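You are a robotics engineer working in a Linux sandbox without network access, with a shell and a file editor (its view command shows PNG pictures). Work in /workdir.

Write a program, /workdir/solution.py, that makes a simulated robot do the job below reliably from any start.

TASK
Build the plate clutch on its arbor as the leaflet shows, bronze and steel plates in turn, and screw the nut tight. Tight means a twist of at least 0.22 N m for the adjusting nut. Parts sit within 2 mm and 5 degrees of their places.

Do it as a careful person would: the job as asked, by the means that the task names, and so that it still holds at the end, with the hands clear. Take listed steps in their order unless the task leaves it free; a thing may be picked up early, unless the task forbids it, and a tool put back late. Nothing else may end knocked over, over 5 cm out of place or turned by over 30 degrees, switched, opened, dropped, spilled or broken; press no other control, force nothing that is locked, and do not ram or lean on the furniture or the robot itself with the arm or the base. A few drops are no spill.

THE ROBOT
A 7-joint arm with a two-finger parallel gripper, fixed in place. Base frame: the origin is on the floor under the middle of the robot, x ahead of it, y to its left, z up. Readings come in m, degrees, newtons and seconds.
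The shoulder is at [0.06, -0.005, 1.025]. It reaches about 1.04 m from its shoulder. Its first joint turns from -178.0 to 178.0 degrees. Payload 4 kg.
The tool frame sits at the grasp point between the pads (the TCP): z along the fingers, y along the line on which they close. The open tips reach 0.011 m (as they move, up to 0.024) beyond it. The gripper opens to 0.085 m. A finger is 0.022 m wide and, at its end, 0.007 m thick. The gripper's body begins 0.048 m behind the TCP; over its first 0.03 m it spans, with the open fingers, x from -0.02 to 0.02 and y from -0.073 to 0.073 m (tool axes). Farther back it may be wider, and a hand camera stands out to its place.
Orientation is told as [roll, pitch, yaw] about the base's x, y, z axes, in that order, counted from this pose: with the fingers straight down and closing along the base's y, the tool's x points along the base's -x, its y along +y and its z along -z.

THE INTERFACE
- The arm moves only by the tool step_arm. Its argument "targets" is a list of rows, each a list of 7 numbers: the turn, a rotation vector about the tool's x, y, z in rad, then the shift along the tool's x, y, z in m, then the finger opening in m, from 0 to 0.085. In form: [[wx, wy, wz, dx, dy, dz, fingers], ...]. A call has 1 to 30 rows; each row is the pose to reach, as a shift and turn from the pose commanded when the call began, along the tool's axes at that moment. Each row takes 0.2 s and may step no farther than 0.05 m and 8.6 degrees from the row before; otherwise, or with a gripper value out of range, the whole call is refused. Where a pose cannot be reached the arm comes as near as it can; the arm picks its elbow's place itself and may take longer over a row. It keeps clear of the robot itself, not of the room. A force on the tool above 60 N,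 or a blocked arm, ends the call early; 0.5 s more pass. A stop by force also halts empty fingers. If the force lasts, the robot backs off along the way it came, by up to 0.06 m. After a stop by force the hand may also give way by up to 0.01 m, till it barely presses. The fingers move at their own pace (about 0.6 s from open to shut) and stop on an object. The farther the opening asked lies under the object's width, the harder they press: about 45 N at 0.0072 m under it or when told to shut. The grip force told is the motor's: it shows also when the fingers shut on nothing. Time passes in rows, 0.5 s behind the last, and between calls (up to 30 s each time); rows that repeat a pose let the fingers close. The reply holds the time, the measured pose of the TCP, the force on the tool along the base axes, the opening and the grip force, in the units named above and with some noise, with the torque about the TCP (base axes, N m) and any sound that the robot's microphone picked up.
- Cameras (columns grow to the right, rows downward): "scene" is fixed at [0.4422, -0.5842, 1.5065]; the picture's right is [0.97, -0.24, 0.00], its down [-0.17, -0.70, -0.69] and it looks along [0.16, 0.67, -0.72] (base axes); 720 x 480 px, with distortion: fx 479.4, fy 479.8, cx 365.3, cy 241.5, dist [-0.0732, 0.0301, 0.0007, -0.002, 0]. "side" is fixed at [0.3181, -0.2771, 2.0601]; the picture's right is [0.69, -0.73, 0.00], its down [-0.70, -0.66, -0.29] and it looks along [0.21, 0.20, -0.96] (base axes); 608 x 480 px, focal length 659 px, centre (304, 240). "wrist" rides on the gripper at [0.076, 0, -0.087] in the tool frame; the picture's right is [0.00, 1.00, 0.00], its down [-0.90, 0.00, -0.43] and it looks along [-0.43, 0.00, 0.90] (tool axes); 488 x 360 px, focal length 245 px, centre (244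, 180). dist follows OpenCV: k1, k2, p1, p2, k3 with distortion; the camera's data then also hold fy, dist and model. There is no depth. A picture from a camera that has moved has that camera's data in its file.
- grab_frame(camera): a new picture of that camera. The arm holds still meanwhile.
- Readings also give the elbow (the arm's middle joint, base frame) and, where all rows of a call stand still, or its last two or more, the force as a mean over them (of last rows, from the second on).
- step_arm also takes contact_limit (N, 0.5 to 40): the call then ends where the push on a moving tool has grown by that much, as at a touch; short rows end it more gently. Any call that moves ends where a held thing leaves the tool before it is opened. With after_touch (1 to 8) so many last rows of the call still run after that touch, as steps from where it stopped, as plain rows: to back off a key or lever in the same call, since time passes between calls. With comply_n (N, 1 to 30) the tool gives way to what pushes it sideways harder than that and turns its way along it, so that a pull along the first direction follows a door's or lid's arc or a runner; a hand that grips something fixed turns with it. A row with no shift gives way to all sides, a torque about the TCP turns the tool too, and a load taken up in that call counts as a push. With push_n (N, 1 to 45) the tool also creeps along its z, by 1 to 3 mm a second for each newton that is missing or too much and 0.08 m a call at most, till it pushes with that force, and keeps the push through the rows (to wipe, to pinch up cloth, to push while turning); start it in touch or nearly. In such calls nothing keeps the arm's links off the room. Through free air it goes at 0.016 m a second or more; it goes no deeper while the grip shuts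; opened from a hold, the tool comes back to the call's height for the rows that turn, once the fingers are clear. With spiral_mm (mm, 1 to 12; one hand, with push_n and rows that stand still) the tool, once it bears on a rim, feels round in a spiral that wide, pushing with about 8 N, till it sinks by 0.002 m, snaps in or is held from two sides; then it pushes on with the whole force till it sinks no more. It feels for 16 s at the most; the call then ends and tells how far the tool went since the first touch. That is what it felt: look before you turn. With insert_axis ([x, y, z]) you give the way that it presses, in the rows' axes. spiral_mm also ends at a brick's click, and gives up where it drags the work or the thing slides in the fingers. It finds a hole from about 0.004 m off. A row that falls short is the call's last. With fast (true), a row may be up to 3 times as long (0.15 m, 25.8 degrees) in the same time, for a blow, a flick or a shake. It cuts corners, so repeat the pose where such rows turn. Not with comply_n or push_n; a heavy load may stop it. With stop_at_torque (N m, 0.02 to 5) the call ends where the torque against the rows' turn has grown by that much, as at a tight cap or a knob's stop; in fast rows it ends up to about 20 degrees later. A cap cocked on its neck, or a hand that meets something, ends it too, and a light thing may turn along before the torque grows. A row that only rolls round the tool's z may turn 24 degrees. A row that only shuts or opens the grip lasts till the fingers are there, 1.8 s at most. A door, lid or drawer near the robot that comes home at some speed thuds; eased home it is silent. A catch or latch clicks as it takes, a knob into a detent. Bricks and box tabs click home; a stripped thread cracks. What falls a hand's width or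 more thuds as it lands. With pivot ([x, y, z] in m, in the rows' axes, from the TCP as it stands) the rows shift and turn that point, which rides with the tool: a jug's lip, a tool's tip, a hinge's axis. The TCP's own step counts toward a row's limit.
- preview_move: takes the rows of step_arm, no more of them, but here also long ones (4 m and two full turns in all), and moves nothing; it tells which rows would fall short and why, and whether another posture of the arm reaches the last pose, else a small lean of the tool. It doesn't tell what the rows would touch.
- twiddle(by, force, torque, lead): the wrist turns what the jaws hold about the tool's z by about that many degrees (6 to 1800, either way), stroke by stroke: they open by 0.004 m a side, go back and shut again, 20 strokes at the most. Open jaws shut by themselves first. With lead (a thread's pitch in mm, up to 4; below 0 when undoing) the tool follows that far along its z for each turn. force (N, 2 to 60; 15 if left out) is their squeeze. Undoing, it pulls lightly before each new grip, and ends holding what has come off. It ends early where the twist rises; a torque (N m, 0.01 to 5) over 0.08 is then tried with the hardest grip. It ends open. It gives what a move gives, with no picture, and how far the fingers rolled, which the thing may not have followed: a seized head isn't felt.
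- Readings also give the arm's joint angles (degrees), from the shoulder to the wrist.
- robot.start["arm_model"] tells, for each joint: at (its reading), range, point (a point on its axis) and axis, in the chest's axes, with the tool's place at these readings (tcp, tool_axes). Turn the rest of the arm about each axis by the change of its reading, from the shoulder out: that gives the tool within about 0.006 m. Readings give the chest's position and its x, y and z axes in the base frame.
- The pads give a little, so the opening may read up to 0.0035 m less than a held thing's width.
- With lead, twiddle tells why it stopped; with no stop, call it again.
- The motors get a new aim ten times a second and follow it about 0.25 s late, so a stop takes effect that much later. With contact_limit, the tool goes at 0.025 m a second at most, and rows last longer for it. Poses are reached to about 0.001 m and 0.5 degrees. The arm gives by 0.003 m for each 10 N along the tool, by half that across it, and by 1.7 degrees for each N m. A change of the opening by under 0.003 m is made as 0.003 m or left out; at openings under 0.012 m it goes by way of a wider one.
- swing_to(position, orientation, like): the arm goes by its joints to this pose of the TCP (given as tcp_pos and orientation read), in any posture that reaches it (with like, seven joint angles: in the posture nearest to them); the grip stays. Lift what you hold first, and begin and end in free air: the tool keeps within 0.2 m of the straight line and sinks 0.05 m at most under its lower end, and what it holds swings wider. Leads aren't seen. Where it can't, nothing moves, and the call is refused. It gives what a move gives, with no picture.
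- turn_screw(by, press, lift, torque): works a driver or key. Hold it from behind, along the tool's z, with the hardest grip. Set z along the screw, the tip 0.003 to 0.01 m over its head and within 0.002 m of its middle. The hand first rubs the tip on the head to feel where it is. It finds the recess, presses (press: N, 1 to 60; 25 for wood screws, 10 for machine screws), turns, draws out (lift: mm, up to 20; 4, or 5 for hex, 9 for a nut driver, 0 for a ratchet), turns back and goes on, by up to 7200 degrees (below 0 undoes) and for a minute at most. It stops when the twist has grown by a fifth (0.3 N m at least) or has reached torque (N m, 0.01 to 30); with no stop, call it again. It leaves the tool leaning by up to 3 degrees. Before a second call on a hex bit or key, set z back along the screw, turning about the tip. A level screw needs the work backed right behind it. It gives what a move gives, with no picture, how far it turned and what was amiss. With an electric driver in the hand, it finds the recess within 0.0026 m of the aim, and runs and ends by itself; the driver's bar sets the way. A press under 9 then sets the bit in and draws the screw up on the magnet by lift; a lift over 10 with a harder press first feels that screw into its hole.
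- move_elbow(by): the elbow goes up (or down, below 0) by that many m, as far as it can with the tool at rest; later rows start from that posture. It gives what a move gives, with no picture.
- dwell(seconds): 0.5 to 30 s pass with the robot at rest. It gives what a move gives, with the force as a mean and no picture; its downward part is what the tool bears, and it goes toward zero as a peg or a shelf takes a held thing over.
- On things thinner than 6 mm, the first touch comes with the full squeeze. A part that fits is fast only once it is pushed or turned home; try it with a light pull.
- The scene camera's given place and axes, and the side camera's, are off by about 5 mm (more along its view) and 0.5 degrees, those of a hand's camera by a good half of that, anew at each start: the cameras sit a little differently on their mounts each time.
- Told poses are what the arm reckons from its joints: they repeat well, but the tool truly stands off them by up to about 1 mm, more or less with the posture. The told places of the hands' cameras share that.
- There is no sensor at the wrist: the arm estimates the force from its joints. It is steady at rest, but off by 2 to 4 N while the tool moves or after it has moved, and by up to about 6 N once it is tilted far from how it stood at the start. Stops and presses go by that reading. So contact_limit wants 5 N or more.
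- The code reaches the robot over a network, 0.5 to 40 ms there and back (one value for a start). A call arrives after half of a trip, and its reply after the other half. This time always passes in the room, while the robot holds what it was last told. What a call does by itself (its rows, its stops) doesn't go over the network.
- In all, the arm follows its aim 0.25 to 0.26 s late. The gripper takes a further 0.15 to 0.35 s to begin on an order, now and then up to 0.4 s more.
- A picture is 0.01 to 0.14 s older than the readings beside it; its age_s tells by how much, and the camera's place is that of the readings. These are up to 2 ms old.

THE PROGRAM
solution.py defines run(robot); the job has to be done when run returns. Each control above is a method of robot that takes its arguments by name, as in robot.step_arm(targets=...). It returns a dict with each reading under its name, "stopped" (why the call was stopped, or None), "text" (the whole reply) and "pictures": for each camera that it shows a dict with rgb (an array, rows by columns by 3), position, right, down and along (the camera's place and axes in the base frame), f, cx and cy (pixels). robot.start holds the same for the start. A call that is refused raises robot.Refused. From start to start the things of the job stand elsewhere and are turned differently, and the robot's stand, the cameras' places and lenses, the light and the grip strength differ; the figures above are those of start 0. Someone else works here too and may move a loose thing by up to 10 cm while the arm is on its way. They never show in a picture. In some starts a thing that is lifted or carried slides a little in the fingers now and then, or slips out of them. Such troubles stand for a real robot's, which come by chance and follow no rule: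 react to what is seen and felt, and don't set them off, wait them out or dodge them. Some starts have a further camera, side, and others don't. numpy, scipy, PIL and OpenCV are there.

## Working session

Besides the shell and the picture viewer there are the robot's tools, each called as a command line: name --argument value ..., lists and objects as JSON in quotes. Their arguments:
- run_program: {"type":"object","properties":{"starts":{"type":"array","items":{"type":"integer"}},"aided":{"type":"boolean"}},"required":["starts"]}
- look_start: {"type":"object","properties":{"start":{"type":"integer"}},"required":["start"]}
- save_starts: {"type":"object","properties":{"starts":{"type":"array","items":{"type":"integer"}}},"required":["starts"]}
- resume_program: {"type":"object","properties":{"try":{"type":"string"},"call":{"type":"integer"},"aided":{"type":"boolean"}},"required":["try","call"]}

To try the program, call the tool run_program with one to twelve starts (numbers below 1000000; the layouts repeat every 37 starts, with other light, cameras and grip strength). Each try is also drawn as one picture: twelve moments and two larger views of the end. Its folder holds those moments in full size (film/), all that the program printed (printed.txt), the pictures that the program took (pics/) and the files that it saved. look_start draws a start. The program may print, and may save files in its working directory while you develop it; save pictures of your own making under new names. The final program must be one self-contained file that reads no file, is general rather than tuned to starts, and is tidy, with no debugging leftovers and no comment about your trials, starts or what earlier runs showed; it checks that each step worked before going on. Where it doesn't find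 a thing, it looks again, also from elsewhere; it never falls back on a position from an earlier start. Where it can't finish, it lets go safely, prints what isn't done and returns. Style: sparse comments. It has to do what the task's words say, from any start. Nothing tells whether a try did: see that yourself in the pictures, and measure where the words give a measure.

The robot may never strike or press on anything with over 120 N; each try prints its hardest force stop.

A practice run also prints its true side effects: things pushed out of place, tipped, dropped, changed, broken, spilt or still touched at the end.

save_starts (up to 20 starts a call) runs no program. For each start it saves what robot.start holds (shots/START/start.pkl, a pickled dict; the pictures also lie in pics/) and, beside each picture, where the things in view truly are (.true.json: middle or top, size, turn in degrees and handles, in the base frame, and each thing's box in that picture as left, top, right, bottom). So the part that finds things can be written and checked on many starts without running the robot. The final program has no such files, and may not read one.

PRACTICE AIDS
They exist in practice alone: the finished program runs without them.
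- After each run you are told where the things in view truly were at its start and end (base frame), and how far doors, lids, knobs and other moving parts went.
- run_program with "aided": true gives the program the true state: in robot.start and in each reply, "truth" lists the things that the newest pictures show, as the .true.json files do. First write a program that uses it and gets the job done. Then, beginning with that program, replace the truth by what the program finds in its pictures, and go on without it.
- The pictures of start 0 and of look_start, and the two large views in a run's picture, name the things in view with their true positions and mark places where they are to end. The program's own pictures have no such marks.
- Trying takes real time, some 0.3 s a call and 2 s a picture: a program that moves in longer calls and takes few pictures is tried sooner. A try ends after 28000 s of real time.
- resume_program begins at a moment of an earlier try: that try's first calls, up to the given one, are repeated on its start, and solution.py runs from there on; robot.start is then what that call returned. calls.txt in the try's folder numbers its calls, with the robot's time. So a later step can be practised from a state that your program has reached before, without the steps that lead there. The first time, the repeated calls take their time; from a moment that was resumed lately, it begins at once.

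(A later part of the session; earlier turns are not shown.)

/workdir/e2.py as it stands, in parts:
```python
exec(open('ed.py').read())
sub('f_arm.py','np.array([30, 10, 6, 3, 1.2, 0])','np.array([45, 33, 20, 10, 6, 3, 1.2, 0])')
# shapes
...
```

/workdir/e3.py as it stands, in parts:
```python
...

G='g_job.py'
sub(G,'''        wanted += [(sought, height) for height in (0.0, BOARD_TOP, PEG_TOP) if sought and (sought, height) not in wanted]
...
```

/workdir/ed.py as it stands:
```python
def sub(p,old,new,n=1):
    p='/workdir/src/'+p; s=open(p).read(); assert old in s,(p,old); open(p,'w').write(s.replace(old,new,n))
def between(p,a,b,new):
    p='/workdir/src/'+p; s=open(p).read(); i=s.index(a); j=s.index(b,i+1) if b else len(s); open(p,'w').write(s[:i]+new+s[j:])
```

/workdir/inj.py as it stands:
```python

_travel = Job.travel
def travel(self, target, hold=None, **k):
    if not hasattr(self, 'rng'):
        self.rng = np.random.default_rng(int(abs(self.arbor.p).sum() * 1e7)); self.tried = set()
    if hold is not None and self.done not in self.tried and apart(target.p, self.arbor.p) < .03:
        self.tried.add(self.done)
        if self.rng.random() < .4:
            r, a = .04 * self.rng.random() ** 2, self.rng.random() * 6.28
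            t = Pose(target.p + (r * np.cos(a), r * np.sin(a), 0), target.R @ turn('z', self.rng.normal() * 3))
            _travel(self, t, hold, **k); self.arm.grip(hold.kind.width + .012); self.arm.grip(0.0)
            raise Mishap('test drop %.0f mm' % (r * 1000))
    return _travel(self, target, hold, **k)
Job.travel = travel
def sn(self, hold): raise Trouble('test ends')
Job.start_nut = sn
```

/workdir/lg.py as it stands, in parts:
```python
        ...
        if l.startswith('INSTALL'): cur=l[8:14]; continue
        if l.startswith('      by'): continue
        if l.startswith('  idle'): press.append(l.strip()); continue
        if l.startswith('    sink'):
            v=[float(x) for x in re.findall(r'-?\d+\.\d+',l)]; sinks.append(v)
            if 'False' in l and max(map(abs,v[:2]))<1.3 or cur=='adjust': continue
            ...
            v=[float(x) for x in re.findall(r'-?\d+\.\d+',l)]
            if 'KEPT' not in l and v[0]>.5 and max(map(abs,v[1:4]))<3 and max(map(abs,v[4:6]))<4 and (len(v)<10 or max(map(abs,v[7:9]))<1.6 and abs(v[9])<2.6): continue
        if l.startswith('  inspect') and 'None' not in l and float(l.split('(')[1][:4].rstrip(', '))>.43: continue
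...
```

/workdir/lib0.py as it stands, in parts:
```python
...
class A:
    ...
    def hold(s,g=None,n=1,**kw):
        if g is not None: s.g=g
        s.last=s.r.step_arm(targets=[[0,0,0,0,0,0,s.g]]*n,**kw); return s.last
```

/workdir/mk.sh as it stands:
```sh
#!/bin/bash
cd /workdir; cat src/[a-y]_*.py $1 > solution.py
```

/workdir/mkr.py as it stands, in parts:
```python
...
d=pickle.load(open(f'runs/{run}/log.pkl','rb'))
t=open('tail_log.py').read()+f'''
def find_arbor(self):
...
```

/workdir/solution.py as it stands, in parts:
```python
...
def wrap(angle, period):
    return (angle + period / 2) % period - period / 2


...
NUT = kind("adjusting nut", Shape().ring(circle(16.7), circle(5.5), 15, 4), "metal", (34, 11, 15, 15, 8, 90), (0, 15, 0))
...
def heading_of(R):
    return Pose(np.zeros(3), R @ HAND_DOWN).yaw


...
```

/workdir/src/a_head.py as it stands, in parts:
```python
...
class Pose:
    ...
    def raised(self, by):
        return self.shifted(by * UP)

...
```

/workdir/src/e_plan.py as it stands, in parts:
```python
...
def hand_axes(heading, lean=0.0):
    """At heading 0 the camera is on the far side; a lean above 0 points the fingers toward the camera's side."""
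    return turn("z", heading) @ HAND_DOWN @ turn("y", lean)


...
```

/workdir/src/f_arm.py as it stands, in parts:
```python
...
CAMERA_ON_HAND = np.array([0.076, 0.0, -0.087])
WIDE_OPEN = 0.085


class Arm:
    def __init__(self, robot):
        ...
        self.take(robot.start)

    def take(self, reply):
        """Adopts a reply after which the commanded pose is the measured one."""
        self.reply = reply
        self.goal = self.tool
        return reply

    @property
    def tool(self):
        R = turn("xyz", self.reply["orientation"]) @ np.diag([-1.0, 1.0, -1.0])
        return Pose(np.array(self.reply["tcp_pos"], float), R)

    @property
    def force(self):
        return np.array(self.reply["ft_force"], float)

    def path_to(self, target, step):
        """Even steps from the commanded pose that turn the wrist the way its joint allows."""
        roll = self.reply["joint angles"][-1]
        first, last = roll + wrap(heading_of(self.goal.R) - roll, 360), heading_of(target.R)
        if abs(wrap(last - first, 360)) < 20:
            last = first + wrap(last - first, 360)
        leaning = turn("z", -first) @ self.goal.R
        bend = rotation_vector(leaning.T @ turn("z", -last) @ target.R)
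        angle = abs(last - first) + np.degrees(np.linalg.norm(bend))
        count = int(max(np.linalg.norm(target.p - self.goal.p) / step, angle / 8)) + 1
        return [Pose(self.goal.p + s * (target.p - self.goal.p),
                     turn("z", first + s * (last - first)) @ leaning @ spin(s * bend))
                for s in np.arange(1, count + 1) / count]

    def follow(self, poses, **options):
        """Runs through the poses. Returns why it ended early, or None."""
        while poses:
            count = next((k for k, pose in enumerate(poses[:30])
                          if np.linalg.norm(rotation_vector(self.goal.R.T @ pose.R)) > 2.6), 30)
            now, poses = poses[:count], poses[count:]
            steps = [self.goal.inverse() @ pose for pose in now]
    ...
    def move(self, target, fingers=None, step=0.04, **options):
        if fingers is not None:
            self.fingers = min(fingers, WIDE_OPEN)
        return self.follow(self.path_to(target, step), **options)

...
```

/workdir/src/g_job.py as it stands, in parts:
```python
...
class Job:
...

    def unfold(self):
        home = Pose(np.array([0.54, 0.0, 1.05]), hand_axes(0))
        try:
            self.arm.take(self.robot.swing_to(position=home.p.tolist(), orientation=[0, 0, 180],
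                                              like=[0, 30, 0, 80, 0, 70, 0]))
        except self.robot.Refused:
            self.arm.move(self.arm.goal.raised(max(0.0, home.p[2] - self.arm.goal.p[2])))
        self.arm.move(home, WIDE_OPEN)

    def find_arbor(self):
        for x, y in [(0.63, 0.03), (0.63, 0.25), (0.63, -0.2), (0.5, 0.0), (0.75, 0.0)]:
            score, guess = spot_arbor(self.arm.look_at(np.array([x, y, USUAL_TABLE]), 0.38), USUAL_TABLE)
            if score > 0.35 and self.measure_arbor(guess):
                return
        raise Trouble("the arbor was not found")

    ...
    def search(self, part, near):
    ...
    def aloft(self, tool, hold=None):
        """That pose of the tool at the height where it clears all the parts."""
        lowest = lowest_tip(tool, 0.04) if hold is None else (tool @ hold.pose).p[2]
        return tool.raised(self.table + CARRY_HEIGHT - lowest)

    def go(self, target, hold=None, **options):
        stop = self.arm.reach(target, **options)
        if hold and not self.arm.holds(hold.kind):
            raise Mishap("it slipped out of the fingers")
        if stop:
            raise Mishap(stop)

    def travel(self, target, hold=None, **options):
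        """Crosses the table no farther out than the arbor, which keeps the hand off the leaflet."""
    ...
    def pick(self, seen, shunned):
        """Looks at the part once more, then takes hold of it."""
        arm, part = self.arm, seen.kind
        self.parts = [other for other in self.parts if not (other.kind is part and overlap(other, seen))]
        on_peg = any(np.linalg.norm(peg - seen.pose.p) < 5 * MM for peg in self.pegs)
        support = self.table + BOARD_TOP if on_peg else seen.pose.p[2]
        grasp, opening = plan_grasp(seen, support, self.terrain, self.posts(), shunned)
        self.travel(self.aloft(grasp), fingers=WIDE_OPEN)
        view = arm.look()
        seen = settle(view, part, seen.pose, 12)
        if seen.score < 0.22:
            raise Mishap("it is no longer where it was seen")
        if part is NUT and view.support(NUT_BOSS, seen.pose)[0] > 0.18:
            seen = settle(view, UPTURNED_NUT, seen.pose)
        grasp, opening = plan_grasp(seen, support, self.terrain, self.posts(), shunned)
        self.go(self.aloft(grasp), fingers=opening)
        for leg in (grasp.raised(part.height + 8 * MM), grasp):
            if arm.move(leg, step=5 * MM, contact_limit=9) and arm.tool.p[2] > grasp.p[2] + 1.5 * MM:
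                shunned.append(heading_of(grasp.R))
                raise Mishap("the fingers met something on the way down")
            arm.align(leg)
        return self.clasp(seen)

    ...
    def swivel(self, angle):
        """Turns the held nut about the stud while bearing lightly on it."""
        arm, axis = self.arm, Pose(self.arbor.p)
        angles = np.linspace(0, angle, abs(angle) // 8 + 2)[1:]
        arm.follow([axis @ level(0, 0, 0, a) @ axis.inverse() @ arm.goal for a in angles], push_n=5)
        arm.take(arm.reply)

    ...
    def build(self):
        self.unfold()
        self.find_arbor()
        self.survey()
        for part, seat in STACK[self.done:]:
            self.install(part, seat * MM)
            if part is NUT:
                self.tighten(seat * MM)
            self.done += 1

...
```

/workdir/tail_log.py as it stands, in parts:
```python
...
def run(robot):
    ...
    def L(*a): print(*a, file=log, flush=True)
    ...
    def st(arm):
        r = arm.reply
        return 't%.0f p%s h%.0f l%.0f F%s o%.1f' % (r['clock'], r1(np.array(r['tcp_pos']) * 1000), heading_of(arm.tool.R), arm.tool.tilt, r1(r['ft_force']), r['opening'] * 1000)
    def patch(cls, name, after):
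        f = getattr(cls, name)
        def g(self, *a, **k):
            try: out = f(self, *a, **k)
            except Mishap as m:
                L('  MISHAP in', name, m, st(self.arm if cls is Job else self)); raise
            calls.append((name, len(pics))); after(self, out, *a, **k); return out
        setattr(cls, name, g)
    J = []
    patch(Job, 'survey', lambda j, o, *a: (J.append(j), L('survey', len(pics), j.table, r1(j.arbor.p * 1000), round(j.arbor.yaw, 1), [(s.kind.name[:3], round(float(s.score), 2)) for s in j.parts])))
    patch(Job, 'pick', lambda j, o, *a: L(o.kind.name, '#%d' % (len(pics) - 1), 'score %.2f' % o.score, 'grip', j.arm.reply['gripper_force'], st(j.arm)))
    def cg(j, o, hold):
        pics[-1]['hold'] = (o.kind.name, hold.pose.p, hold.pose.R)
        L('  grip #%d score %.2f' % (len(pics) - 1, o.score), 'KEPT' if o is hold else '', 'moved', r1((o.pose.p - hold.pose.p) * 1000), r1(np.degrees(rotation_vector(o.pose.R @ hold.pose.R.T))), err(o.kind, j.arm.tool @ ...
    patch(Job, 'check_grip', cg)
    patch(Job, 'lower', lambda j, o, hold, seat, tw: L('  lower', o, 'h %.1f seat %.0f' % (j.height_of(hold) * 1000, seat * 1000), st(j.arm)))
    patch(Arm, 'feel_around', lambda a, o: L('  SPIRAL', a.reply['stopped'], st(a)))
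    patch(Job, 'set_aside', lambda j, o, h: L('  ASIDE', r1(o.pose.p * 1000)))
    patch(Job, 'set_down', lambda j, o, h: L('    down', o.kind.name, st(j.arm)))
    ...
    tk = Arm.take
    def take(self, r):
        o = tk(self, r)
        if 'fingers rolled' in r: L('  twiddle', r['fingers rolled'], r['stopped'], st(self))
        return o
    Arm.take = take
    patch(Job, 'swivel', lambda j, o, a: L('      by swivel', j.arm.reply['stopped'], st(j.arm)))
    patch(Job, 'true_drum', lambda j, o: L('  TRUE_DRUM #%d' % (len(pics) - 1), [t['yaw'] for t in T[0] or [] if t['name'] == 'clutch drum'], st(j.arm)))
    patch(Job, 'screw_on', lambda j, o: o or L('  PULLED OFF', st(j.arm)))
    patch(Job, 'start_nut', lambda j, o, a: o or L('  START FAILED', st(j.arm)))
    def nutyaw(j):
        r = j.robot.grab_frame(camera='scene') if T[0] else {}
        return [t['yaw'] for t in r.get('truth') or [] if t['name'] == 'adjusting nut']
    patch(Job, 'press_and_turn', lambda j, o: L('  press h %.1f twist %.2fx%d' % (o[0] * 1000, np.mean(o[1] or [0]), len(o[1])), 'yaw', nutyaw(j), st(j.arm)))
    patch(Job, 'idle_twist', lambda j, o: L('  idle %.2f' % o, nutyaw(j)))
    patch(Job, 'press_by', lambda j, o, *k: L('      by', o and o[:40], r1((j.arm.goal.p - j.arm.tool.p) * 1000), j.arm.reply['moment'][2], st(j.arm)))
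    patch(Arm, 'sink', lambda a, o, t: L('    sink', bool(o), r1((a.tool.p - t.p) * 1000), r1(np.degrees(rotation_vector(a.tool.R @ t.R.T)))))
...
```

```bash
cd /workdir && sed -n 58,78p runs/041_start54/log.txt | cut -c1-200; cat > ex1.py <<'E'

def run(robot):
    print(robot.start['joint angles'], robot.start['elbow'], robot.start['tcp_pos'])
    print([(j['range']) for j in robot.start['arm_model']['joints']] if 'arm_model' in robot.start and 'joints' in robot.start['arm_model'] else robot.start.get('arm_model'))
E
./mk.sh ex1.py; ls runs/041_start54/pics | head -5; cat runs/041_start54/pics/$(ls runs/041_start54/pics | grep json | sed -n 30p) | head -c 600
```

```text
bronze plate #39 score 0.59 grip 43.6 t334 p[722.0, 200.7, 776.0] h44 l0 F[-1.4, -1.1, 0.6] o58.0
  grip #40 score 0.74  moved [0.6, 0.9, 0.0] [-0.0, 0.0, 0.5] err [0.2, -0.3, -0.6] yaw -0.2 tilt 0.2/1
    sink False [0.2, 0.7, 0.2] [0.1, -0.2, 0.2]
  lower True h 62.0 seat 62 t345 p[675.8, -88.8, 819.0] h1 l0 F[-1.7, -0.2, 2.3] o58.0
  inspect #41 (0.74, [0.2, 0.7, 0.0], 0.3, 'err [0.7, -0.5, -0.2] yaw 0.3 tilt 0.0/0')
INSTALL pressure plate
pressure plate #42 score 0.61 grip 43.2 t368 p[788.1, -450.0, 764.7] h-68 l48 F[2.3, -0.2, 1.6] o45.7
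    stop: stopped in row 27: the force on the tool changed by as much as was ask t381 p[558.6, -180.8, 764.9] h-0 l48 F[-1.5, -0.5, 2.9] o45.7
    down pressure plate t381 p[558.6, -180.8, 764.9] h-0 l48 F[-1.5, -0.5, 2.9] o45.7
  ASIDE [567.5, -180.2, 739.8]
  TRUE_DRUM #43 [0.0] t387 p[675.8, -89.2, 863.8] h-0 l0 F[-1.3, -0.8, 0.4] o85.3
pressure plate #44 score 0.66 grip 43.3 t402 p[566.4, -180.1, 763.5] h-29 l0 F[-0.9, -0.2, 0.3] o45.7
  grip #45 score 0.58  moved [0.1, 1.1, 0.1] [-0.0, 0.1, 1.0] err [1.4, -0.5, 0.0] yaw 0.1 tilt 0.3/0
    sink False [-0.0, 0.1, -0.8] [0.1, -0.1, -0.1]
  lower True h 66.1 seat 66 t415 p[675.6, -89.4, 829.7] h1 l0 F[-0.1, 0.8, 3.9] o45.7
  inspect #46 (0.6, [0.1, 0.2, 0.0], 0.2, 'err [0.6, 0.0, 0.3] yaw 0.2 tilt 0.0/0')
INSTALL thrust collar
thrust collar #47 score 0.75 grip 44.3 t432 p[719.8, -375.1, 779.3] h-0 l12 F[-0.2, 1.1, 2.4] o37.4
  grip #48 score 0.50  moved [0.5, 1.2, 0.0] [0.0, 0.0, 0.0] err [1.0, -0.1, -0.0] yaw 0.0 tilt 0.5/1
    sink False [0.4, 0.2, -0.3] [0.0, -0.2, 0.1]
  lower True h 81.7 seat 77 t444 p[674.4, -89.1, 841.9] h-0 l12 F[0.0, -0.3, 6.5] o37.4
000_scene.json
000_scene.png
000_side.json
000_side.png
000_wrist.json
{"position": [0.7525, -0.0906, 0.9517], "right": [0.0029, -1.0, 0.001], "down": [-0.9012, -0.0023, 0.4334], "along": [-0.4334, -0.0022, -0.9012], "f": 245.2, "cx": 244.0, "cy": 180.0, "age_s": 0.031}
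```

resume_program --try "041_start54" --call 407

```text
start 54: the program ran to its end; ended at 471 s after 0 calls; force stops 0; side effects: clutch nut is still touched; picture: runs/042_start54/film.png
truly, at the start (base frame, m): clutch washer middle [0.538, 0.18, 0.761], turned -90.0 degrees; clutch drum middle [0.563, -0.05, 0.762], turned 17.0 degrees; clutch hub middle [0.55, -0.275, 0.756], turned 156.0 degrees; bronze clutch plate middle [0.63, 0.2, 0.761], turned -90.0 degrees; steel clutch plate middle [0.63, -0.29, 0.761], turned -73.0 degrees; bronze clutch plate middle [0.63, 0.108, 0.761], turned -68.0 degrees; steel clutch plate middle [0.63, -0.375, 0.761], turned -39.0 degrees; bronze clutch plate middle [0.722, 0.2, 0.761], turned -46.0 degrees; steel clutch plate middle [0.72, -0.29, 0.761], turned -5.0 degrees; bronze clutch plate middle [0.722, 0.108, 0.761], turned -24.0 degrees; pressure plate middle [0.79, -0.459, 0.745], turned 172.0 degrees; thrust collar middle [0.72, -0.375, 0.761], turned -90.0 degrees; adjusting nut middle [0.69, -0.001, 0.747], turned 29.0 degrees
truly, at the end (base frame, m): clutch washer middle [0.675, -0.09, 0.764], turned -90.0 degrees; clutch drum middle [0.675, -0.09, 0.788], turned 0.0 degrees; clutch hub middle [0.675, -0.09, 0.794], turned 150.0 degrees; bronze clutch plate middle [0.675, -0.09, 0.788], turned -90.0 degrees; steel clutch plate middle [0.675, -0.09, 0.784], turned -90.0 degrees; bronze clutch plate middle [0.675, -0.091, 0.78], turned -90.0 degrees; steel clutch plate middle [0.675, -0.09, 0.792], turned -30.0 degrees; bronze clutch plate middle [0.675, -0.089, 0.804], turned -90.0 degrees; steel clutch plate middle [0.675, -0.09, 0.8], turned 31.0 degrees; bronze clutch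 plate middle [0.674, -0.09, 0.796], turned 0.0 degrees; pressure plate middle [0.675, -0.09, 0.811], turned -90.0 degrees; thrust collar middle [0.675, -0.09, 0.819], turned -90.0 degrees; adjusting nut middle [0.675, -0.09, 0.836], turned -17.0 degrees; clutch leaflet middle [0.977, -0.149, 0.873], turned -88.0 degrees
[10.0, 56.4, 44.1, 62.2, 142.5, -74.0, -150.3] [0.4091, 0.054, 1.254] [0.6757, -0.0894, 0.8557]
{'at': [108.18, -21.66, 74.72, 93.34, 20.88, 92.45, 146.43], 'range': [[-175.0, 175.0], [-126.0, 126.0], [-175.0, 175.0], [2.0, 145.0], [-175.0, 175.0], [-117.0, 117.0], [-175.0, 175.0]], 'point': [[0.06, 0.0, -0.1284], [0.0651, 0.0017, 0.0], [0.0954, -0.0701, 0.1955], [0.1162, -0.139, 0.3933], [0.2862, -0.0187, 0.4046], [0.3743, 0.04, 0.4091], [0.3742, 0.0401, 0.2417]], 'axis': [[0.0, 0.0, 1.0], [-0.9501, -0.312, 0.0], [-0.1151, 0.3506, -0.9294], [-0.5301, 0.7696, 0.356], [-0.8319, -0.5532, -0.043], [-0.5537, 0.8327, -0.0002], [-0.0003, 0.0, 1.0]], 'slides': [False, False, False, False, False, False, False], 'tcp': [0.3743, 0.0401, 0.0996], 'tool_axes': [[-1.0, -0.0008, -0.0003], [-0.0008, 1.0, 0.0], [0.0003, 0.0, -1.0]]}
```

```bash
cd /workdir && grep -n "" runs/041_start54/calls.txt | sed -n '/ 44[4-9]\.[0-9] s/p'; cat > ex1.py <<'E'

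def run(robot):
    job = Job(robot); arm = job.arm
    home = Pose(np.array([0.54, 0.0, 1.05]), hand_axes(0))
    arm.move(arm.goal.raised(.1), WIDE_OPEN); arm.move(home)
    print(arm.reply['clock'], arm.reply['joint angles'])
    try:
        arm.take(robot.swing_to(position=home.p.tolist(), orientation=[0, 0, 180], like=[0, 30, 0, 80, 0, 70, 0]))
        print(arm.reply['text'])
    except robot.Refused as e: print('refused', e)
E
./mk.sh ex1.py
```

```text
381:381 444.2 s step_arm
382:382 445.7 s step_arm
383:383 446.6 s step_arm
384:384 447.7 s step_arm
385:385 447.7 s grab_frame
386:386 449.5 s step_arm
387:387 449.5 s grab_frame
```

resume_program --try "041_start54" --call 385

```text
start 54: the program ran to its end; ended at 462 s after 3 calls; force stops 0; side effects: none; picture: runs/043_start54/film.png
truly, at the start (base frame, m): clutch washer middle [0.538, 0.18, 0.761], turned -90.0 degrees; clutch drum middle [0.563, -0.05, 0.762], turned 17.0 degrees; clutch hub middle [0.55, -0.275, 0.756], turned 156.0 degrees; bronze clutch plate middle [0.63, 0.2, 0.761], turned -90.0 degrees; steel clutch plate middle [0.63, -0.29, 0.761], turned -73.0 degrees; bronze clutch plate middle [0.63, 0.108, 0.761], turned -68.0 degrees; steel clutch plate middle [0.63, -0.375, 0.761], turned -39.0 degrees; bronze clutch plate middle [0.722, 0.2, 0.761], turned -46.0 degrees; steel clutch plate middle [0.72, -0.29, 0.761], turned -5.0 degrees; bronze clutch plate middle [0.722, 0.108, 0.761], turned -24.0 degrees; pressure plate middle [0.79, -0.459, 0.745], turned 172.0 degrees; thrust collar middle [0.72, -0.375, 0.761], turned -90.0 degrees; adjusting nut middle [0.69, -0.001, 0.747], turned 29.0 degrees
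truly, at the end (base frame, m): clutch washer middle [0.675, -0.09, 0.764], turned -90.0 degrees; clutch drum middle [0.675, -0.09, 0.788], turned 0.0 degrees; clutch hub middle [0.675, -0.09, 0.794], turned 150.0 degrees; bronze clutch plate middle [0.675, -0.09, 0.788], turned -90.0 degrees; steel clutch plate middle [0.675, -0.09, 0.784], turned -90.0 degrees; bronze clutch plate middle [0.675, -0.091, 0.78], turned -90.0 degrees; steel clutch plate middle [0.675, -0.09, 0.792], turned -30.0 degrees; bronze clutch plate middle [0.675, -0.089, 0.804], turned -90.0 degrees; steel clutch plate middle [0.675, -0.09, 0.8], turned 31.0 degrees; bronze clutch plate middle [0.674, -0.09, 0.796], turned 0.0 degrees; pressure plate middle [0.675, -0.09, 0.811], turned -90.0 degrees; thrust collar middle [0.675, -0.09, 0.819], turned -90.0 degrees; adjusting nut middle [0.69, -0.001, 0.747], turned 29.0 degrees
450.5 [36.5, 33.5, 65.6, 76.7, 150.0, -88.3, -154.0]
clock: 462.4
tcp_pos: [0.5399, 0.0, 1.0502]
orientation: [0.0, 0.2, -179.9]
ft_force: [0.5, 1.1, -1.2]
moment: [-0.13, 0.19, 0.02]
opening: 0.0853
gripper_force: 0.0
joint angles: [0.5, 23.6, 1.1, 75.7, -0.4, 80.5, 0.6]
elbow: [0.2281, -0.0041, 1.41]
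chest position: [-0.0001, 0.0, 1.0247]
chest axes: [[1.0, 0.0, 0.0], [0.0, 1.0, 0.0], [0.0, 0.0, 1.0]]
```

```bash
cd /workdir && cat > e1.py <<'E'
exec(open('ed.py').read())
G='g_job.py'; F='f_arm.py'
between(G,'    def unfold','    def find_arbor','')
sub(G,'        self.unfold()\n','        self.arm.unfold()\n')
sub(F,'WIDE_OPEN = 0.085\n','WIDE_OPEN = 0.085\nMOST_ROLL = 168\nHOME = Pose(np.array([0.54, 0.0, 1.05]), hand_axes(0))\n')
sub(F,'''    def path_to(self, target, step):
        """Even steps from the commanded pose that turn the wrist the way its joint allows."""
        roll = self.reply["joint angles"][-1]
        first, last = roll + wrap(heading_of(self.goal.R) - roll, 360), heading_of(target.R)
''','''    @property
    def roll(self):
        return self.reply["joint angles"][-1]

    @property
    def contorted(self):
        _, _, upper_arm, _, forearm, wrist, _ = self.reply["joint angles"]
        return abs(upper_arm) > 60 or abs(forearm) > 90 or wrist < 0

    def unfold(self):
        """Swings home, into the posture with the elbow up and the wrist's joints in the middle of their range."""
        try:
            self.take(self.robot.swing_to(position=HOME.p.tolist(), orientation=[0, 0, 180],
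                                          like=[0, 30, 0, 80, 0, 70, 0]))
        except self.robot.Refused:
            self.move(self.goal.raised(max(0.0, HOME.p[2] - self.goal.p[2])))
        self.move(HOME, WIDE_OPEN)

    def path_to(self, target, step):
        """Even steps from the commanded pose that turn the wrist the way its joint allows."""
        first, last = self.roll + wrap(heading_of(self.goal.R) - self.roll, 360), heading_of(target.R)
''')
sub(G,'''        self.travel(self.aloft(grasp), fingers=WIDE_OPEN)
''','''        if arm.contorted:
            self.go(HOME)
            arm.unfold()
        self.travel(self.aloft(grasp), fingers=WIDE_OPEN)
''')
sub(G,'''        angles = np.linspace(0, angle, abs(angle) // 8 + 2)[1:]
''','''        angle = np.clip(arm.roll + angle, -MOST_ROLL, MOST_ROLL) - arm.roll
        angles = np.linspace(0, angle, int(abs(angle) / 8) + 2)[1:]
''')
s=open('tail_log.py').read()
s=s.replace("'grip', j.arm.reply['gripper_force'], st(j.arm)))","'grip', j.arm.reply['gripper_force'], st(j.arm), 'J', [round(a) for a in j.arm.reply['joint angles']]))")
s=s.replace("    patch(Job, 'screw_on',","    patch(Arm, 'unfold', lambda a, o: a.reply['clock'] > 40 and L('  UNFOLD', st(a), a.reply['joint angles']))\n    patch(Job, 'screw_on',")
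open('tail_log.py','w').write(s)
s=open('inj.py').read()
s=s[:s.index('def sn(')].replace('if self.rng.random() < .4:','if self.rng.random() < (.8 if hold.kind is NUT else .3):').replace('.04 * self.rng.random() ** 2','(.012 if hold.kind is NUT else .04) * self.rng.random() ** 2')
open('inj.py','w').write(s)
s=open('lg.py').read()
s=s.replace("        if l.startswith('      by'): continue\n","        if l.startswith('      by'): continue\n        if 'TRUE_DRUM' in l and (not re.search(r'\\[(-?[\\d.]+)\\] t',l) or abs((float(re.search(r'\\[(-?[\\d.]+)\\] t',l)[1])+45)%90-45)<2.5) and ' h-0 ' in l.replace(' h0 ',' h-0 '): continue\n        if l.startswith('    down') or 'heard: thud' in l or 'EXAMINE' in l and 'None' in l: continue\n")
s=s.replace("max(map(abs,v[7:9]))<1.6","max(map(abs,v[7:9]))<2.2").replace("v[0]>.5 and","v[0]>.45 and")
open('lg.py','w').write(s)
E
python3 e1.py; cat tail_log.py inj.py > tail_i.py; ./mk.sh tail_i.py; python3 -c "import ast;ast.parse(open('solution.py').read())"
```

```text
(no output)
```

run_program --starts '[44,45,46,47,54,60,61,62]' --aided true

```text
start 44: the program ran to its end; ended at 1130 s after 775 calls; force stops 0; side effects: none; picture: runs/044_start44/film.png
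truly, at the start (base frame, m): clutch washer middle [0.488, 0.33, 0.761], turned -90.0 degrees; clutch drum middle [0.529, 0.143, 0.762], turned -14.0 degrees; clutch hub middle [0.725, -0.155, 0.756], turned 1.0 degrees; bronze clutch plate middle [0.58, 0.35, 0.761], turned -90.0 degrees; steel clutch plate middle [0.58, -0.14, 0.761], turned -73.0 degrees; bronze clutch plate middle [0.58, 0.258, 0.761], turned -68.0 degrees; steel clutch plate middle [0.58, -0.225, 0.761], turned -39.0 degrees; bronze clutch plate middle [0.672, 0.35, 0.761], turned -46.0 degrees; steel clutch plate middle [0.67, -0.14, 0.761], turned -5.0 degrees; bronze clutch plate middle [0.672, 0.258, 0.761], turned -24.0 degrees; pressure plate middle [0.503, -0.057, 0.745], turned 63.0 degrees; thrust collar middle [0.67, -0.225, 0.761], turned -90.0 degrees; adjusting nut middle [0.615, -0.059, 0.747], turned 129.0 degrees
truly, at the end (base frame, m): clutch washer middle [0.625, 0.06, 0.764], turned -90.0 degrees; clutch drum middle [0.625, 0.06, 0.788], turned 0.0 degrees; clutch hub middle [0.625, 0.06, 0.794], turned -30.0 degrees; bronze clutch plate middle [0.625, 0.061, 0.788], turned 0.0 degrees; steel clutch plate middle [0.625, 0.06, 0.784], turned -89.0 degrees; bronze clutch plate middle [0.626, 0.059, 0.78], turned -90.0 degrees; steel clutch plate middle [0.625, 0.06, 0.792], turned -31.0 degrees; bronze clutch plate middle [0.625, 0.06, 0.804], turned -90.0 degrees; steel clutch plate middle [0.625, 0.06, 0.8], turned -91.0 degrees; bronze clutch plate middle [0.626, 0.06, 0.796], turned -90.0 degrees; pressure plate middle [0.625, 0.06, 0.811], turned 89.0 degrees; thrust collar middle [0.625, 0.059, 0.818], turned -91.0 degrees; adjusting nut middle [0.625, 0.06,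 0.828], turned 14.0 degrees; clutch leaflet middle [0.902, 0.014, 0.873], turned -106.0 degrees
hub: the fingers missed it
bronze plate: test drop 38 mm
bronze plate: it slipped out of the fingers
bronze plate: test drop 26 mm
bronze plate: it slipped out of the fingers
steel plate: test drop 4 mm
steel plate: the fingers missed it
adjusting nut: test drop 0 mm
The clutch is built and its nut is tight.

start 45: the program ran to its end; ended at 1319 s after 1003 calls; force stops 0; side effects: none; picture: runs/044_start45/film.png
truly, at the start (base frame, m): clutch washer middle [0.588, 0.13, 0.761], turned -90.0 degrees; clutch drum middle [0.759, -0.048, 0.762], turned 33.0 degrees; clutch hub middle [0.569, -0.048, 0.756], turned -7.0 degrees; bronze clutch plate middle [0.68, 0.15, 0.761], turned -90.0 degrees; steel clutch plate middle [0.68, -0.34, 0.761], turned -73.0 degrees; bronze clutch plate middle [0.68, 0.058, 0.761], turned -68.0 degrees; steel clutch plate middle [0.68, -0.425, 0.761], turned -39.0 degrees; bronze clutch plate middle [0.772, 0.15, 0.761], turned -46.0 degrees; steel clutch plate middle [0.77, -0.34, 0.761], turned -5.0 degrees; bronze clutch plate middle [0.772, 0.058, 0.761], turned -24.0 degrees; pressure plate middle [0.63, -0.156, 0.745], turned 102.0 degrees; thrust collar middle [0.77, -0.425, 0.761], turned -90.0 degrees; adjusting nut middle [0.613, -0.246, 0.747], turned 166.0 degrees
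truly, at the end (base frame, m): clutch washer middle [0.725, -0.14, 0.764], turned -132.0 degrees; clutch drum middle [0.725, -0.14, 0.788], turned 91.0 degrees; clutch hub middle [0.725, -0.14, 0.794], turned -30.0 degrees; bronze clutch plate middle [0.725, -0.141, 0.78], turned -89.0 degrees; steel clutch plate middle [0.725, -0.14, 0.784], turned -91.0 degrees; bronze clutch plate middle [0.726, -0.14, 0.796], turned -179.0 degrees; steel clutch plate middle [0.725, -0.14, 0.792], turned -33.0 degrees; bronze clutch plate middle [0.725, -0.139, 0.804], turned 91.0 degrees; steel clutch plate middle [0.725, -0.14, 0.8], turned 150.0 degrees; bronze clutch plate middle [0.725, -0.14, 0.788], turned -90.0 degrees; pressure plate middle [0.725, -0.14, 0.811], turned 90.0 degrees; thrust collar middle [0.724, -0.14, 0.819], turned 9.0 degrees; adjusting nut middle [0.806, -0.165, 0.747], turned 53.0 degrees; clutch leaflet middle [0.965, -0.149, 0.873], turned -84.0 degrees
washer: test drop 0 mm
bronze plate: it slipped out of the fingers
bronze plate: test drop 1 mm
bronze plate: the fingers missed it
bronze plate: the fingers missed it
bronze plate: the fingers missed it
bronze plate: the fingers missed it
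bronze plate: test drop 18 mm
bronze plate: it slipped out of the fingers
bronze plate: the fingers missed it
bronze plate: it slipped out of the fingers
steel plate: test drop 34 mm
bronze plate: test drop 12 mm
pressure plate: test drop 1 mm
thrust collar: test drop 3 mm
adjusting nut: test drop 11 mm
adjusting nut: the fingers met something on the way down
adjusting nut: the fingers met something on the way down
adjusting nut: the fingers met something on the way down
adjusting nut: the fingers met something on the way down
adjusting nut: the fingers met something on the way down
adjusting nut: the fingers met something on the way down
adjusting nut: the fingers met something on the way down
adjusting nut: the fingers met something on the way down
adjusting nut: the fingers met something on the way down
Stopped: the adjusting nut could not be put on. Not done: adjusting nut.

start 46: the program ran to its end; ended at 920 s after 664 calls; force stops 0; side effects: none; picture: runs/044_start46/film.png
truly, at the start (base frame, m): clutch washer middle [0.538, 0.23, 0.761], turned -90.0 degrees; clutch drum middle [0.787, -0.043, 0.762], turned 67.0 degrees; clutch hub middle [0.586, 0.038, 0.756], turned -39.0 degrees; bronze clutch plate middle [0.63, 0.25, 0.761], turned -90.0 degrees; steel clutch plate middle [0.63, -0.24, 0.761], turned -73.0 degrees; bronze clutch plate middle [0.63, 0.158, 0.761], turned -68.0 degrees; steel clutch plate middle [0.63, -0.325, 0.761], turned -39.0 degrees; bronze clutch plate middle [0.722, 0.25, 0.761], turned -46.0 degrees; steel clutch plate middle [0.72, -0.24, 0.761], turned -5.0 degrees; bronze clutch plate middle [0.722, 0.158, 0.761], turned -24.0 degrees; pressure plate middle [0.641, -0.124, 0.745],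 turned -60.0 degrees; thrust collar middle [0.72, -0.325, 0.761], turned -90.0 degrees; adjusting nut middle [0.528, -0.336, 0.747], turned 6.0 degrees
truly, at the end (base frame, m): clutch washer middle [0.675, -0.04, 0.764], turned -90.0 degrees; clutch drum middle [0.675, -0.04, 0.788], turned 90.0 degrees; clutch hub middle [0.675, -0.04, 0.794], turned -30.0 degrees; bronze clutch plate middle [0.675, -0.04, 0.788], turned -90.0 degrees; steel clutch plate middle [0.675, -0.041, 0.784], turned -89.0 degrees; bronze clutch plate middle [0.676, -0.04, 0.78], turned -90.0 degrees; steel clutch plate middle [0.675, -0.041, 0.792], turned 30.0 degrees; bronze clutch plate middle [0.675, -0.04, 0.804], turned -91.0 degrees; steel clutch plate middle [0.675, -0.04, 0.8], turned -30.0 degrees; bronze clutch plate middle [0.676, -0.04, 0.796], turned 0.0 degrees; pressure plate middle [0.676, -0.04, 0.811], turned 30.0 degrees; thrust collar middle [0.675, -0.04, 0.818], turned -90.0 degrees; adjusting nut middle [0.675, -0.04, 0.828], turned -141.0 degrees; clutch leaflet middle [0.985, -0.083, 0.873], turned -100.0 degrees
bronze plate: test drop 10 mm
steel plate: test drop 32 mm
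steel plate: the fingers missed it
steel plate: the fingers missed it
bronze plate: test drop 8 mm
bronze plate: test drop 9 mm
adjusting nut: test drop 1 mm
The clutch is built and its nut is tight.

start 47: the program ran to its end; ended at 681 s after 526 calls; force stops 0; side effects: none; picture: runs/044_start47/film.png
truly, at the start (base frame, m): clutch washer middle [0.438, 0.13, 0.761], turned -90.0 degrees; clutch drum middle [0.418, -0.211, 0.762], turned 156.0 degrees; clutch hub middle [0.719, 0.038, 0.756], turned 165.0 degrees; bronze clutch plate middle [0.53, 0.15, 0.761], turned -90.0 degrees; steel clutch plate middle [0.53, -0.34, 0.761], turned -73.0 degrees; bronze clutch plate middle [0.53, 0.058, 0.761], turned -68.0 degrees; steel clutch plate middle [0.53, -0.425, 0.761], turned -39.0 degrees; bronze clutch plate middle [0.622, 0.15, 0.761], turned -46.0 degrees; steel clutch plate middle [0.62, -0.34, 0.761], turned -5.0 degrees; bronze clutch plate middle [0.622, 0.058, 0.761], turned -24.0 degrees; pressure plate middle [0.553, -0.033, 0.745], turned -89.0 degrees; thrust collar middle [0.62, -0.425, 0.761], turned -90.0 degrees; adjusting nut middle [0.694, -0.42, 0.747], turned 93.0 degrees
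truly, at the end (base frame, m): clutch washer middle [0.575, -0.14, 0.764], turned -87.0 degrees; clutch drum middle [0.575, -0.14, 0.788], turned -179.0 degrees; clutch hub middle [0.575, -0.14, 0.794], turned 149.0 degrees; bronze clutch plate middle [0.467, -0.135, 0.742], turned -135.0 degrees; steel clutch plate middle [0.575, -0.14, 0.784], turned -89.0 degrees; bronze clutch plate middle [0.575, -0.141, 0.78], turned -89.0 degrees; steel clutch plate middle [0.53, -0.425, 0.761], turned -39.0 degrees; bronze clutch plate middle [0.622, 0.15, 0.761], turned -46.0 degrees; steel clutch plate middle [0.62, -0.34, 0.761], turned -5.0 degrees; bronze clutch plate middle [0.622, 0.058, 0.761], turned -24.0 degrees; pressure plate middle [0.553, -0.033, 0.745], turned -89.0 degrees; thrust collar middle [0.62, -0.425, 0.761], turned -90.0 degrees; adjusting nut middle [0.694, -0.42, 0.747], turned 93.0 degrees; clutch leaflet middle [0.866, -0.204, 0.873], turned -84.0 degrees
hub: the fingers missed it
bronze plate: test drop 28 mm
bronze plate: the fingers met something on the way down
bronze plate: the fingers missed it
bronze plate: the fingers missed it
bronze plate: the fingers missed it
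bronze plate: the fingers missed it
bronze plate: the fingers missed it
bronze plate: the fingers missed it
bronze plate: the fingers missed it
Stopped: the bronze plate could not be put on. Not done: bronze plate, steel plate, bronze plate, steel plate, bronze plate, pressure plate, thrust collar, adjusting nut.

start 54: the program ran to its end; ended at 221 s after 156 calls; force stops 0; side effects: none; picture: runs/044_start54/film.png
truly, at the start (base frame, m): clutch washer middle [0.538, 0.18, 0.761], turned -90.0 degrees; clutch drum middle [0.563, -0.05, 0.762], turned 17.0 degrees; clutch hub middle [0.55, -0.275, 0.756], turned 156.0 degrees; bronze clutch plate middle [0.63, 0.2, 0.761], turned -90.0 degrees; steel clutch plate middle [0.63, -0.29, 0.761], turned -73.0 degrees; bronze clutch plate middle [0.63, 0.108, 0.761], turned -68.0 degrees; steel clutch plate middle [0.63, -0.375, 0.761], turned -39.0 degrees; bronze clutch plate middle [0.722, 0.2, 0.761], turned -46.0 degrees; steel clutch plate middle [0.72, -0.29, 0.761], turned -5.0 degrees; bronze clutch plate middle [0.722, 0.108, 0.761], turned -24.0 degrees; pressure plate middle [0.79, -0.459, 0.745], turned 172.0 degrees; thrust collar middle [0.72, -0.375, 0.761], turned -90.0 degrees; adjusting nut middle [0.69, -0.001, 0.747], turned 29.0 degrees
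truly, at the end (base frame, m): clutch washer middle [0.675, -0.09, 0.764], turned -90.0 degrees; clutch drum middle [0.675, -0.09, 0.788], turned 0.0 degrees; clutch hub middle [0.838, -0.208, 0.751], turned 95.0 degrees; bronze clutch plate middle [0.63, 0.2, 0.761], turned -90.0 degrees; steel clutch plate middle [0.63, -0.29, 0.761], turned -73.0 degrees; bronze clutch plate middle [0.63, 0.108, 0.761], turned -68.0 degrees; steel clutch plate middle [0.63, -0.375, 0.761], turned -39.0 degrees; bronze clutch plate middle [0.722, 0.2, 0.761], turned -46.0 degrees; steel clutch plate middle [0.72, -0.29, 0.761], turned -5.0 degrees; bronze clutch plate middle [0.722, 0.108, 0.761], turned -24.0 degrees; pressure plate middle [0.79, -0.459, 0.745], turned 172.0 degrees; thrust collar middle [0.72, -0.375, 0.761], turned -90.0 degrees; adjusting nut middle [0.69, -0.001, 0.747], turned 29.0 degrees; clutch leaflet middle [0.977, -0.149, 0.873], turned -88.0 degrees
hub: test drop 21 mm
Stopped: the toppled hub is out of reach. Not done: hub, bronze plate, steel plate, bronze plate, steel plate, bronze plate, steel plate, bronze plate, pressure plate, thrust collar, adjusting nut.

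start 60: the program ran to its end; ended at 1160 s after 717 calls; force stops 0; side effects: none; picture: runs/044_start60/film.png
truly, at the start (base frame, m): clutch washer middle [0.438, 0.18, 0.761], turned -90.0 degrees; clutch drum middle [0.409, -0.019, 0.762], turned 97.0 degrees; clutch hub middle [0.618, -0.001, 0.756], turned -97.0 degrees; bronze clutch plate middle [0.53, 0.2, 0.761], turned -90.0 degrees; steel clutch plate middle [0.53, -0.29, 0.761], turned -73.0 degrees; bronze clutch plate middle [0.53, 0.108, 0.761], turned -68.0 degrees; steel clutch plate middle [0.53, -0.375, 0.761], turned -39.0 degrees; bronze clutch plate middle [0.622, 0.2, 0.761], turned -46.0 degrees; steel clutch plate middle [0.62, -0.29, 0.761], turned -5.0 degrees; bronze clutch plate middle [0.622, 0.108, 0.761], turned -24.0 degrees; pressure plate middle [0.497, 0.055, 0.745], turned -106.0 degrees; thrust collar middle [0.62, -0.375, 0.761], turned -90.0 degrees; adjusting nut middle [0.518, -0.189, 0.747], turned 76.0 degrees
truly, at the end (base frame, m): clutch washer middle [0.575, -0.09, 0.764], turned -90.0 degrees; clutch drum middle [0.575, -0.09, 0.788], turned 0.0 degrees; clutch hub middle [0.575, -0.09, 0.794], turned -91.0 degrees; bronze clutch plate middle [0.575, -0.09, 0.788], turned -91.0 degrees; steel clutch plate middle [0.575, -0.09, 0.784], turned -90.0 degrees; bronze clutch plate middle [0.574, -0.09, 0.78], turned 90.0 degrees; steel clutch plate middle [0.575, -0.09, 0.792], turned 28.0 degrees; bronze clutch plate middle [0.576, -0.09, 0.804], turned -91.0 degrees; steel clutch plate middle [0.575, -0.091, 0.8], turned -31.0 degrees; bronze clutch plate middle [0.575, -0.091, 0.796], turned -1.0 degrees; pressure plate middle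 [0.575, -0.09, 0.811], turned -151.0 degrees; thrust collar middle [0.575, -0.09, 0.818], turned -91.0 degrees; adjusting nut middle [0.575, -0.09, 0.828], turned -51.0 degrees; clutch leaflet middle [0.849, -0.149, 0.873], turned -84.0 degrees
drum: the fingers missed it
drum: test drop 39 mm
hub: test drop 0 mm
bronze plate: test drop 25 mm
bronze plate: the fingers missed it
steel plate: test drop 2 mm
bronze plate: test drop 4 mm
pressure plate: test drop 25 mm
The clutch is built and its nut is tight.

start 61: the program ran to its end; ended at 132 s after 93 calls; force stops 0; side effects: none; picture: runs/044_start61/film.png
truly, at the start (base frame, m): clutch washer middle [0.538, 0.23, 0.761], turned -90.0 degrees; clutch drum middle [0.76, -0.071, 0.762], turned 53.0 degrees; clutch hub middle [0.639, 0.031, 0.756], turned 171.0 degrees; bronze clutch plate middle [0.63, 0.25, 0.761], turned -90.0 degrees; steel clutch plate middle [0.63, -0.24, 0.761], turned -73.0 degrees; bronze clutch plate middle [0.63, 0.158, 0.761], turned -68.0 degrees; steel clutch plate middle [0.63, -0.325, 0.761], turned -39.0 degrees; bronze clutch plate middle [0.722, 0.25, 0.761], turned -46.0 degrees; steel clutch plate middle [0.72, -0.24, 0.761], turned -5.0 degrees; bronze clutch plate middle [0.722, 0.158, 0.761], turned -24.0 degrees; pressure plate middle [0.714, -0.426, 0.745], turned -116.0 degrees; thrust collar middle [0.72, -0.325, 0.761], turned -90.0 degrees; adjusting nut middle [0.488, -0.17, 0.747], turned -13.0 degrees
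truly, at the end (base frame, m): clutch washer middle [0.714, -0.106, 0.748], turned 117.0 degrees; clutch drum middle [0.76, -0.071, 0.762], turned 53.0 degrees; clutch hub middle [0.639, 0.031, 0.756], turned 171.0 degrees; bronze clutch plate middle [0.63, 0.25, 0.761], turned -90.0 degrees; steel clutch plate middle [0.63, -0.24, 0.761], turned -73.0 degrees; bronze clutch plate middle [0.63, 0.158, 0.761], turned -68.0 degrees; steel clutch plate middle [0.63, -0.325, 0.761], turned -39.0 degrees; bronze clutch plate middle [0.722, 0.25, 0.761], turned -46.0 degrees; steel clutch plate middle [0.72, -0.24, 0.761], turned -5.0 degrees; bronze clutch plate middle [0.722, 0.158, 0.761], turned -24.0 degrees; pressure plate middle [0.714, -0.426, 0.745], turned -116.0 degrees; thrust collar middle [0.72, -0.325, 0.761], turned -90.0 degrees; adjusting nut middle [0.488, -0.17, 0.747], turned -13.0 degrees
washer: test drop 8 mm
Stopped: the washer was not found. Not done: washer, drum, hub, bronze plate, steel plate, bronze plate, steel plate, bronze plate, steel plate, bronze plate, pressure plate, thrust collar, adjusting nut.

start 62: the program ran to its end; ended at 407 s after 342 calls; force stops 0; side effects: clutch plate on the floor; picture: runs/044_start62/film.png
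truly, at the start (base frame, m): clutch washer middle [0.538, 0.13, 0.761], turned -90.0 degrees; clutch drum middle [0.539, -0.357, 0.762], turned -66.0 degrees; clutch hub middle [0.534, -0.06, 0.756], turned 9.0 degrees; bronze clutch plate middle [0.63, 0.15, 0.761], turned -90.0 degrees; steel clutch plate middle [0.63, -0.34, 0.761], turned -73.0 degrees; bronze clutch plate middle [0.63, 0.058, 0.761], turned -68.0 degrees; steel clutch plate middle [0.63, -0.425, 0.761], turned -39.0 degrees; bronze clutch plate middle [0.722, 0.15, 0.761], turned -46.0 degrees; steel clutch plate middle [0.72, -0.34, 0.761], turned -5.0 degrees; bronze clutch plate middle [0.722, 0.058, 0.761], turned -24.0 degrees; pressure plate middle [0.738, -0.196, 0.745], turned 164.0 degrees; thrust collar middle [0.72, -0.425, 0.761], turned -90.0 degrees; adjusting nut middle [0.637, -0.209, 0.747], turned 30.0 degrees
truly, at the end (base frame, m): clutch washer middle [0.675, -0.14, 0.764], turned -91.0 degrees; clutch drum middle [0.675, -0.14, 0.788], turned -90.0 degrees; clutch hub middle [0.675, -0.14, 0.794], turned 30.0 degrees; bronze clutch plate middle [0.676, -0.14, 0.788], turned -90.0 degrees; steel clutch plate middle [0.675, -0.14, 0.784], turned -90.0 degrees; bronze clutch plate middle [0.675, -0.14, 0.78], turned -90.0 degrees; steel clutch plate middle [0.675, -0.14, 0.792], turned -30.0 degrees; bronze clutch plate middle [-0.471, -1.565, 0.002], turned 175.0 degrees; steel clutch plate middle [0.675, -0.14, 0.8], turned 30.0 degrees; bronze clutch plate middle [0.675, -0.14, 0.796], turned 0.0 degrees; pressure plate middle [0.738, -0.196, 0.745], turned 164.0 degrees; thrust collar middle [0.72, -0.425, 0.761], turned -90.0 degrees; adjusting nut middle [0.637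, -0.209, 0.747], turned 30.0 degrees
bronze plate: test drop 33 mm
Stopped: the bronze plate was not found. Not done: bronze plate, pressure plate, thrust collar, adjusting nut.
```

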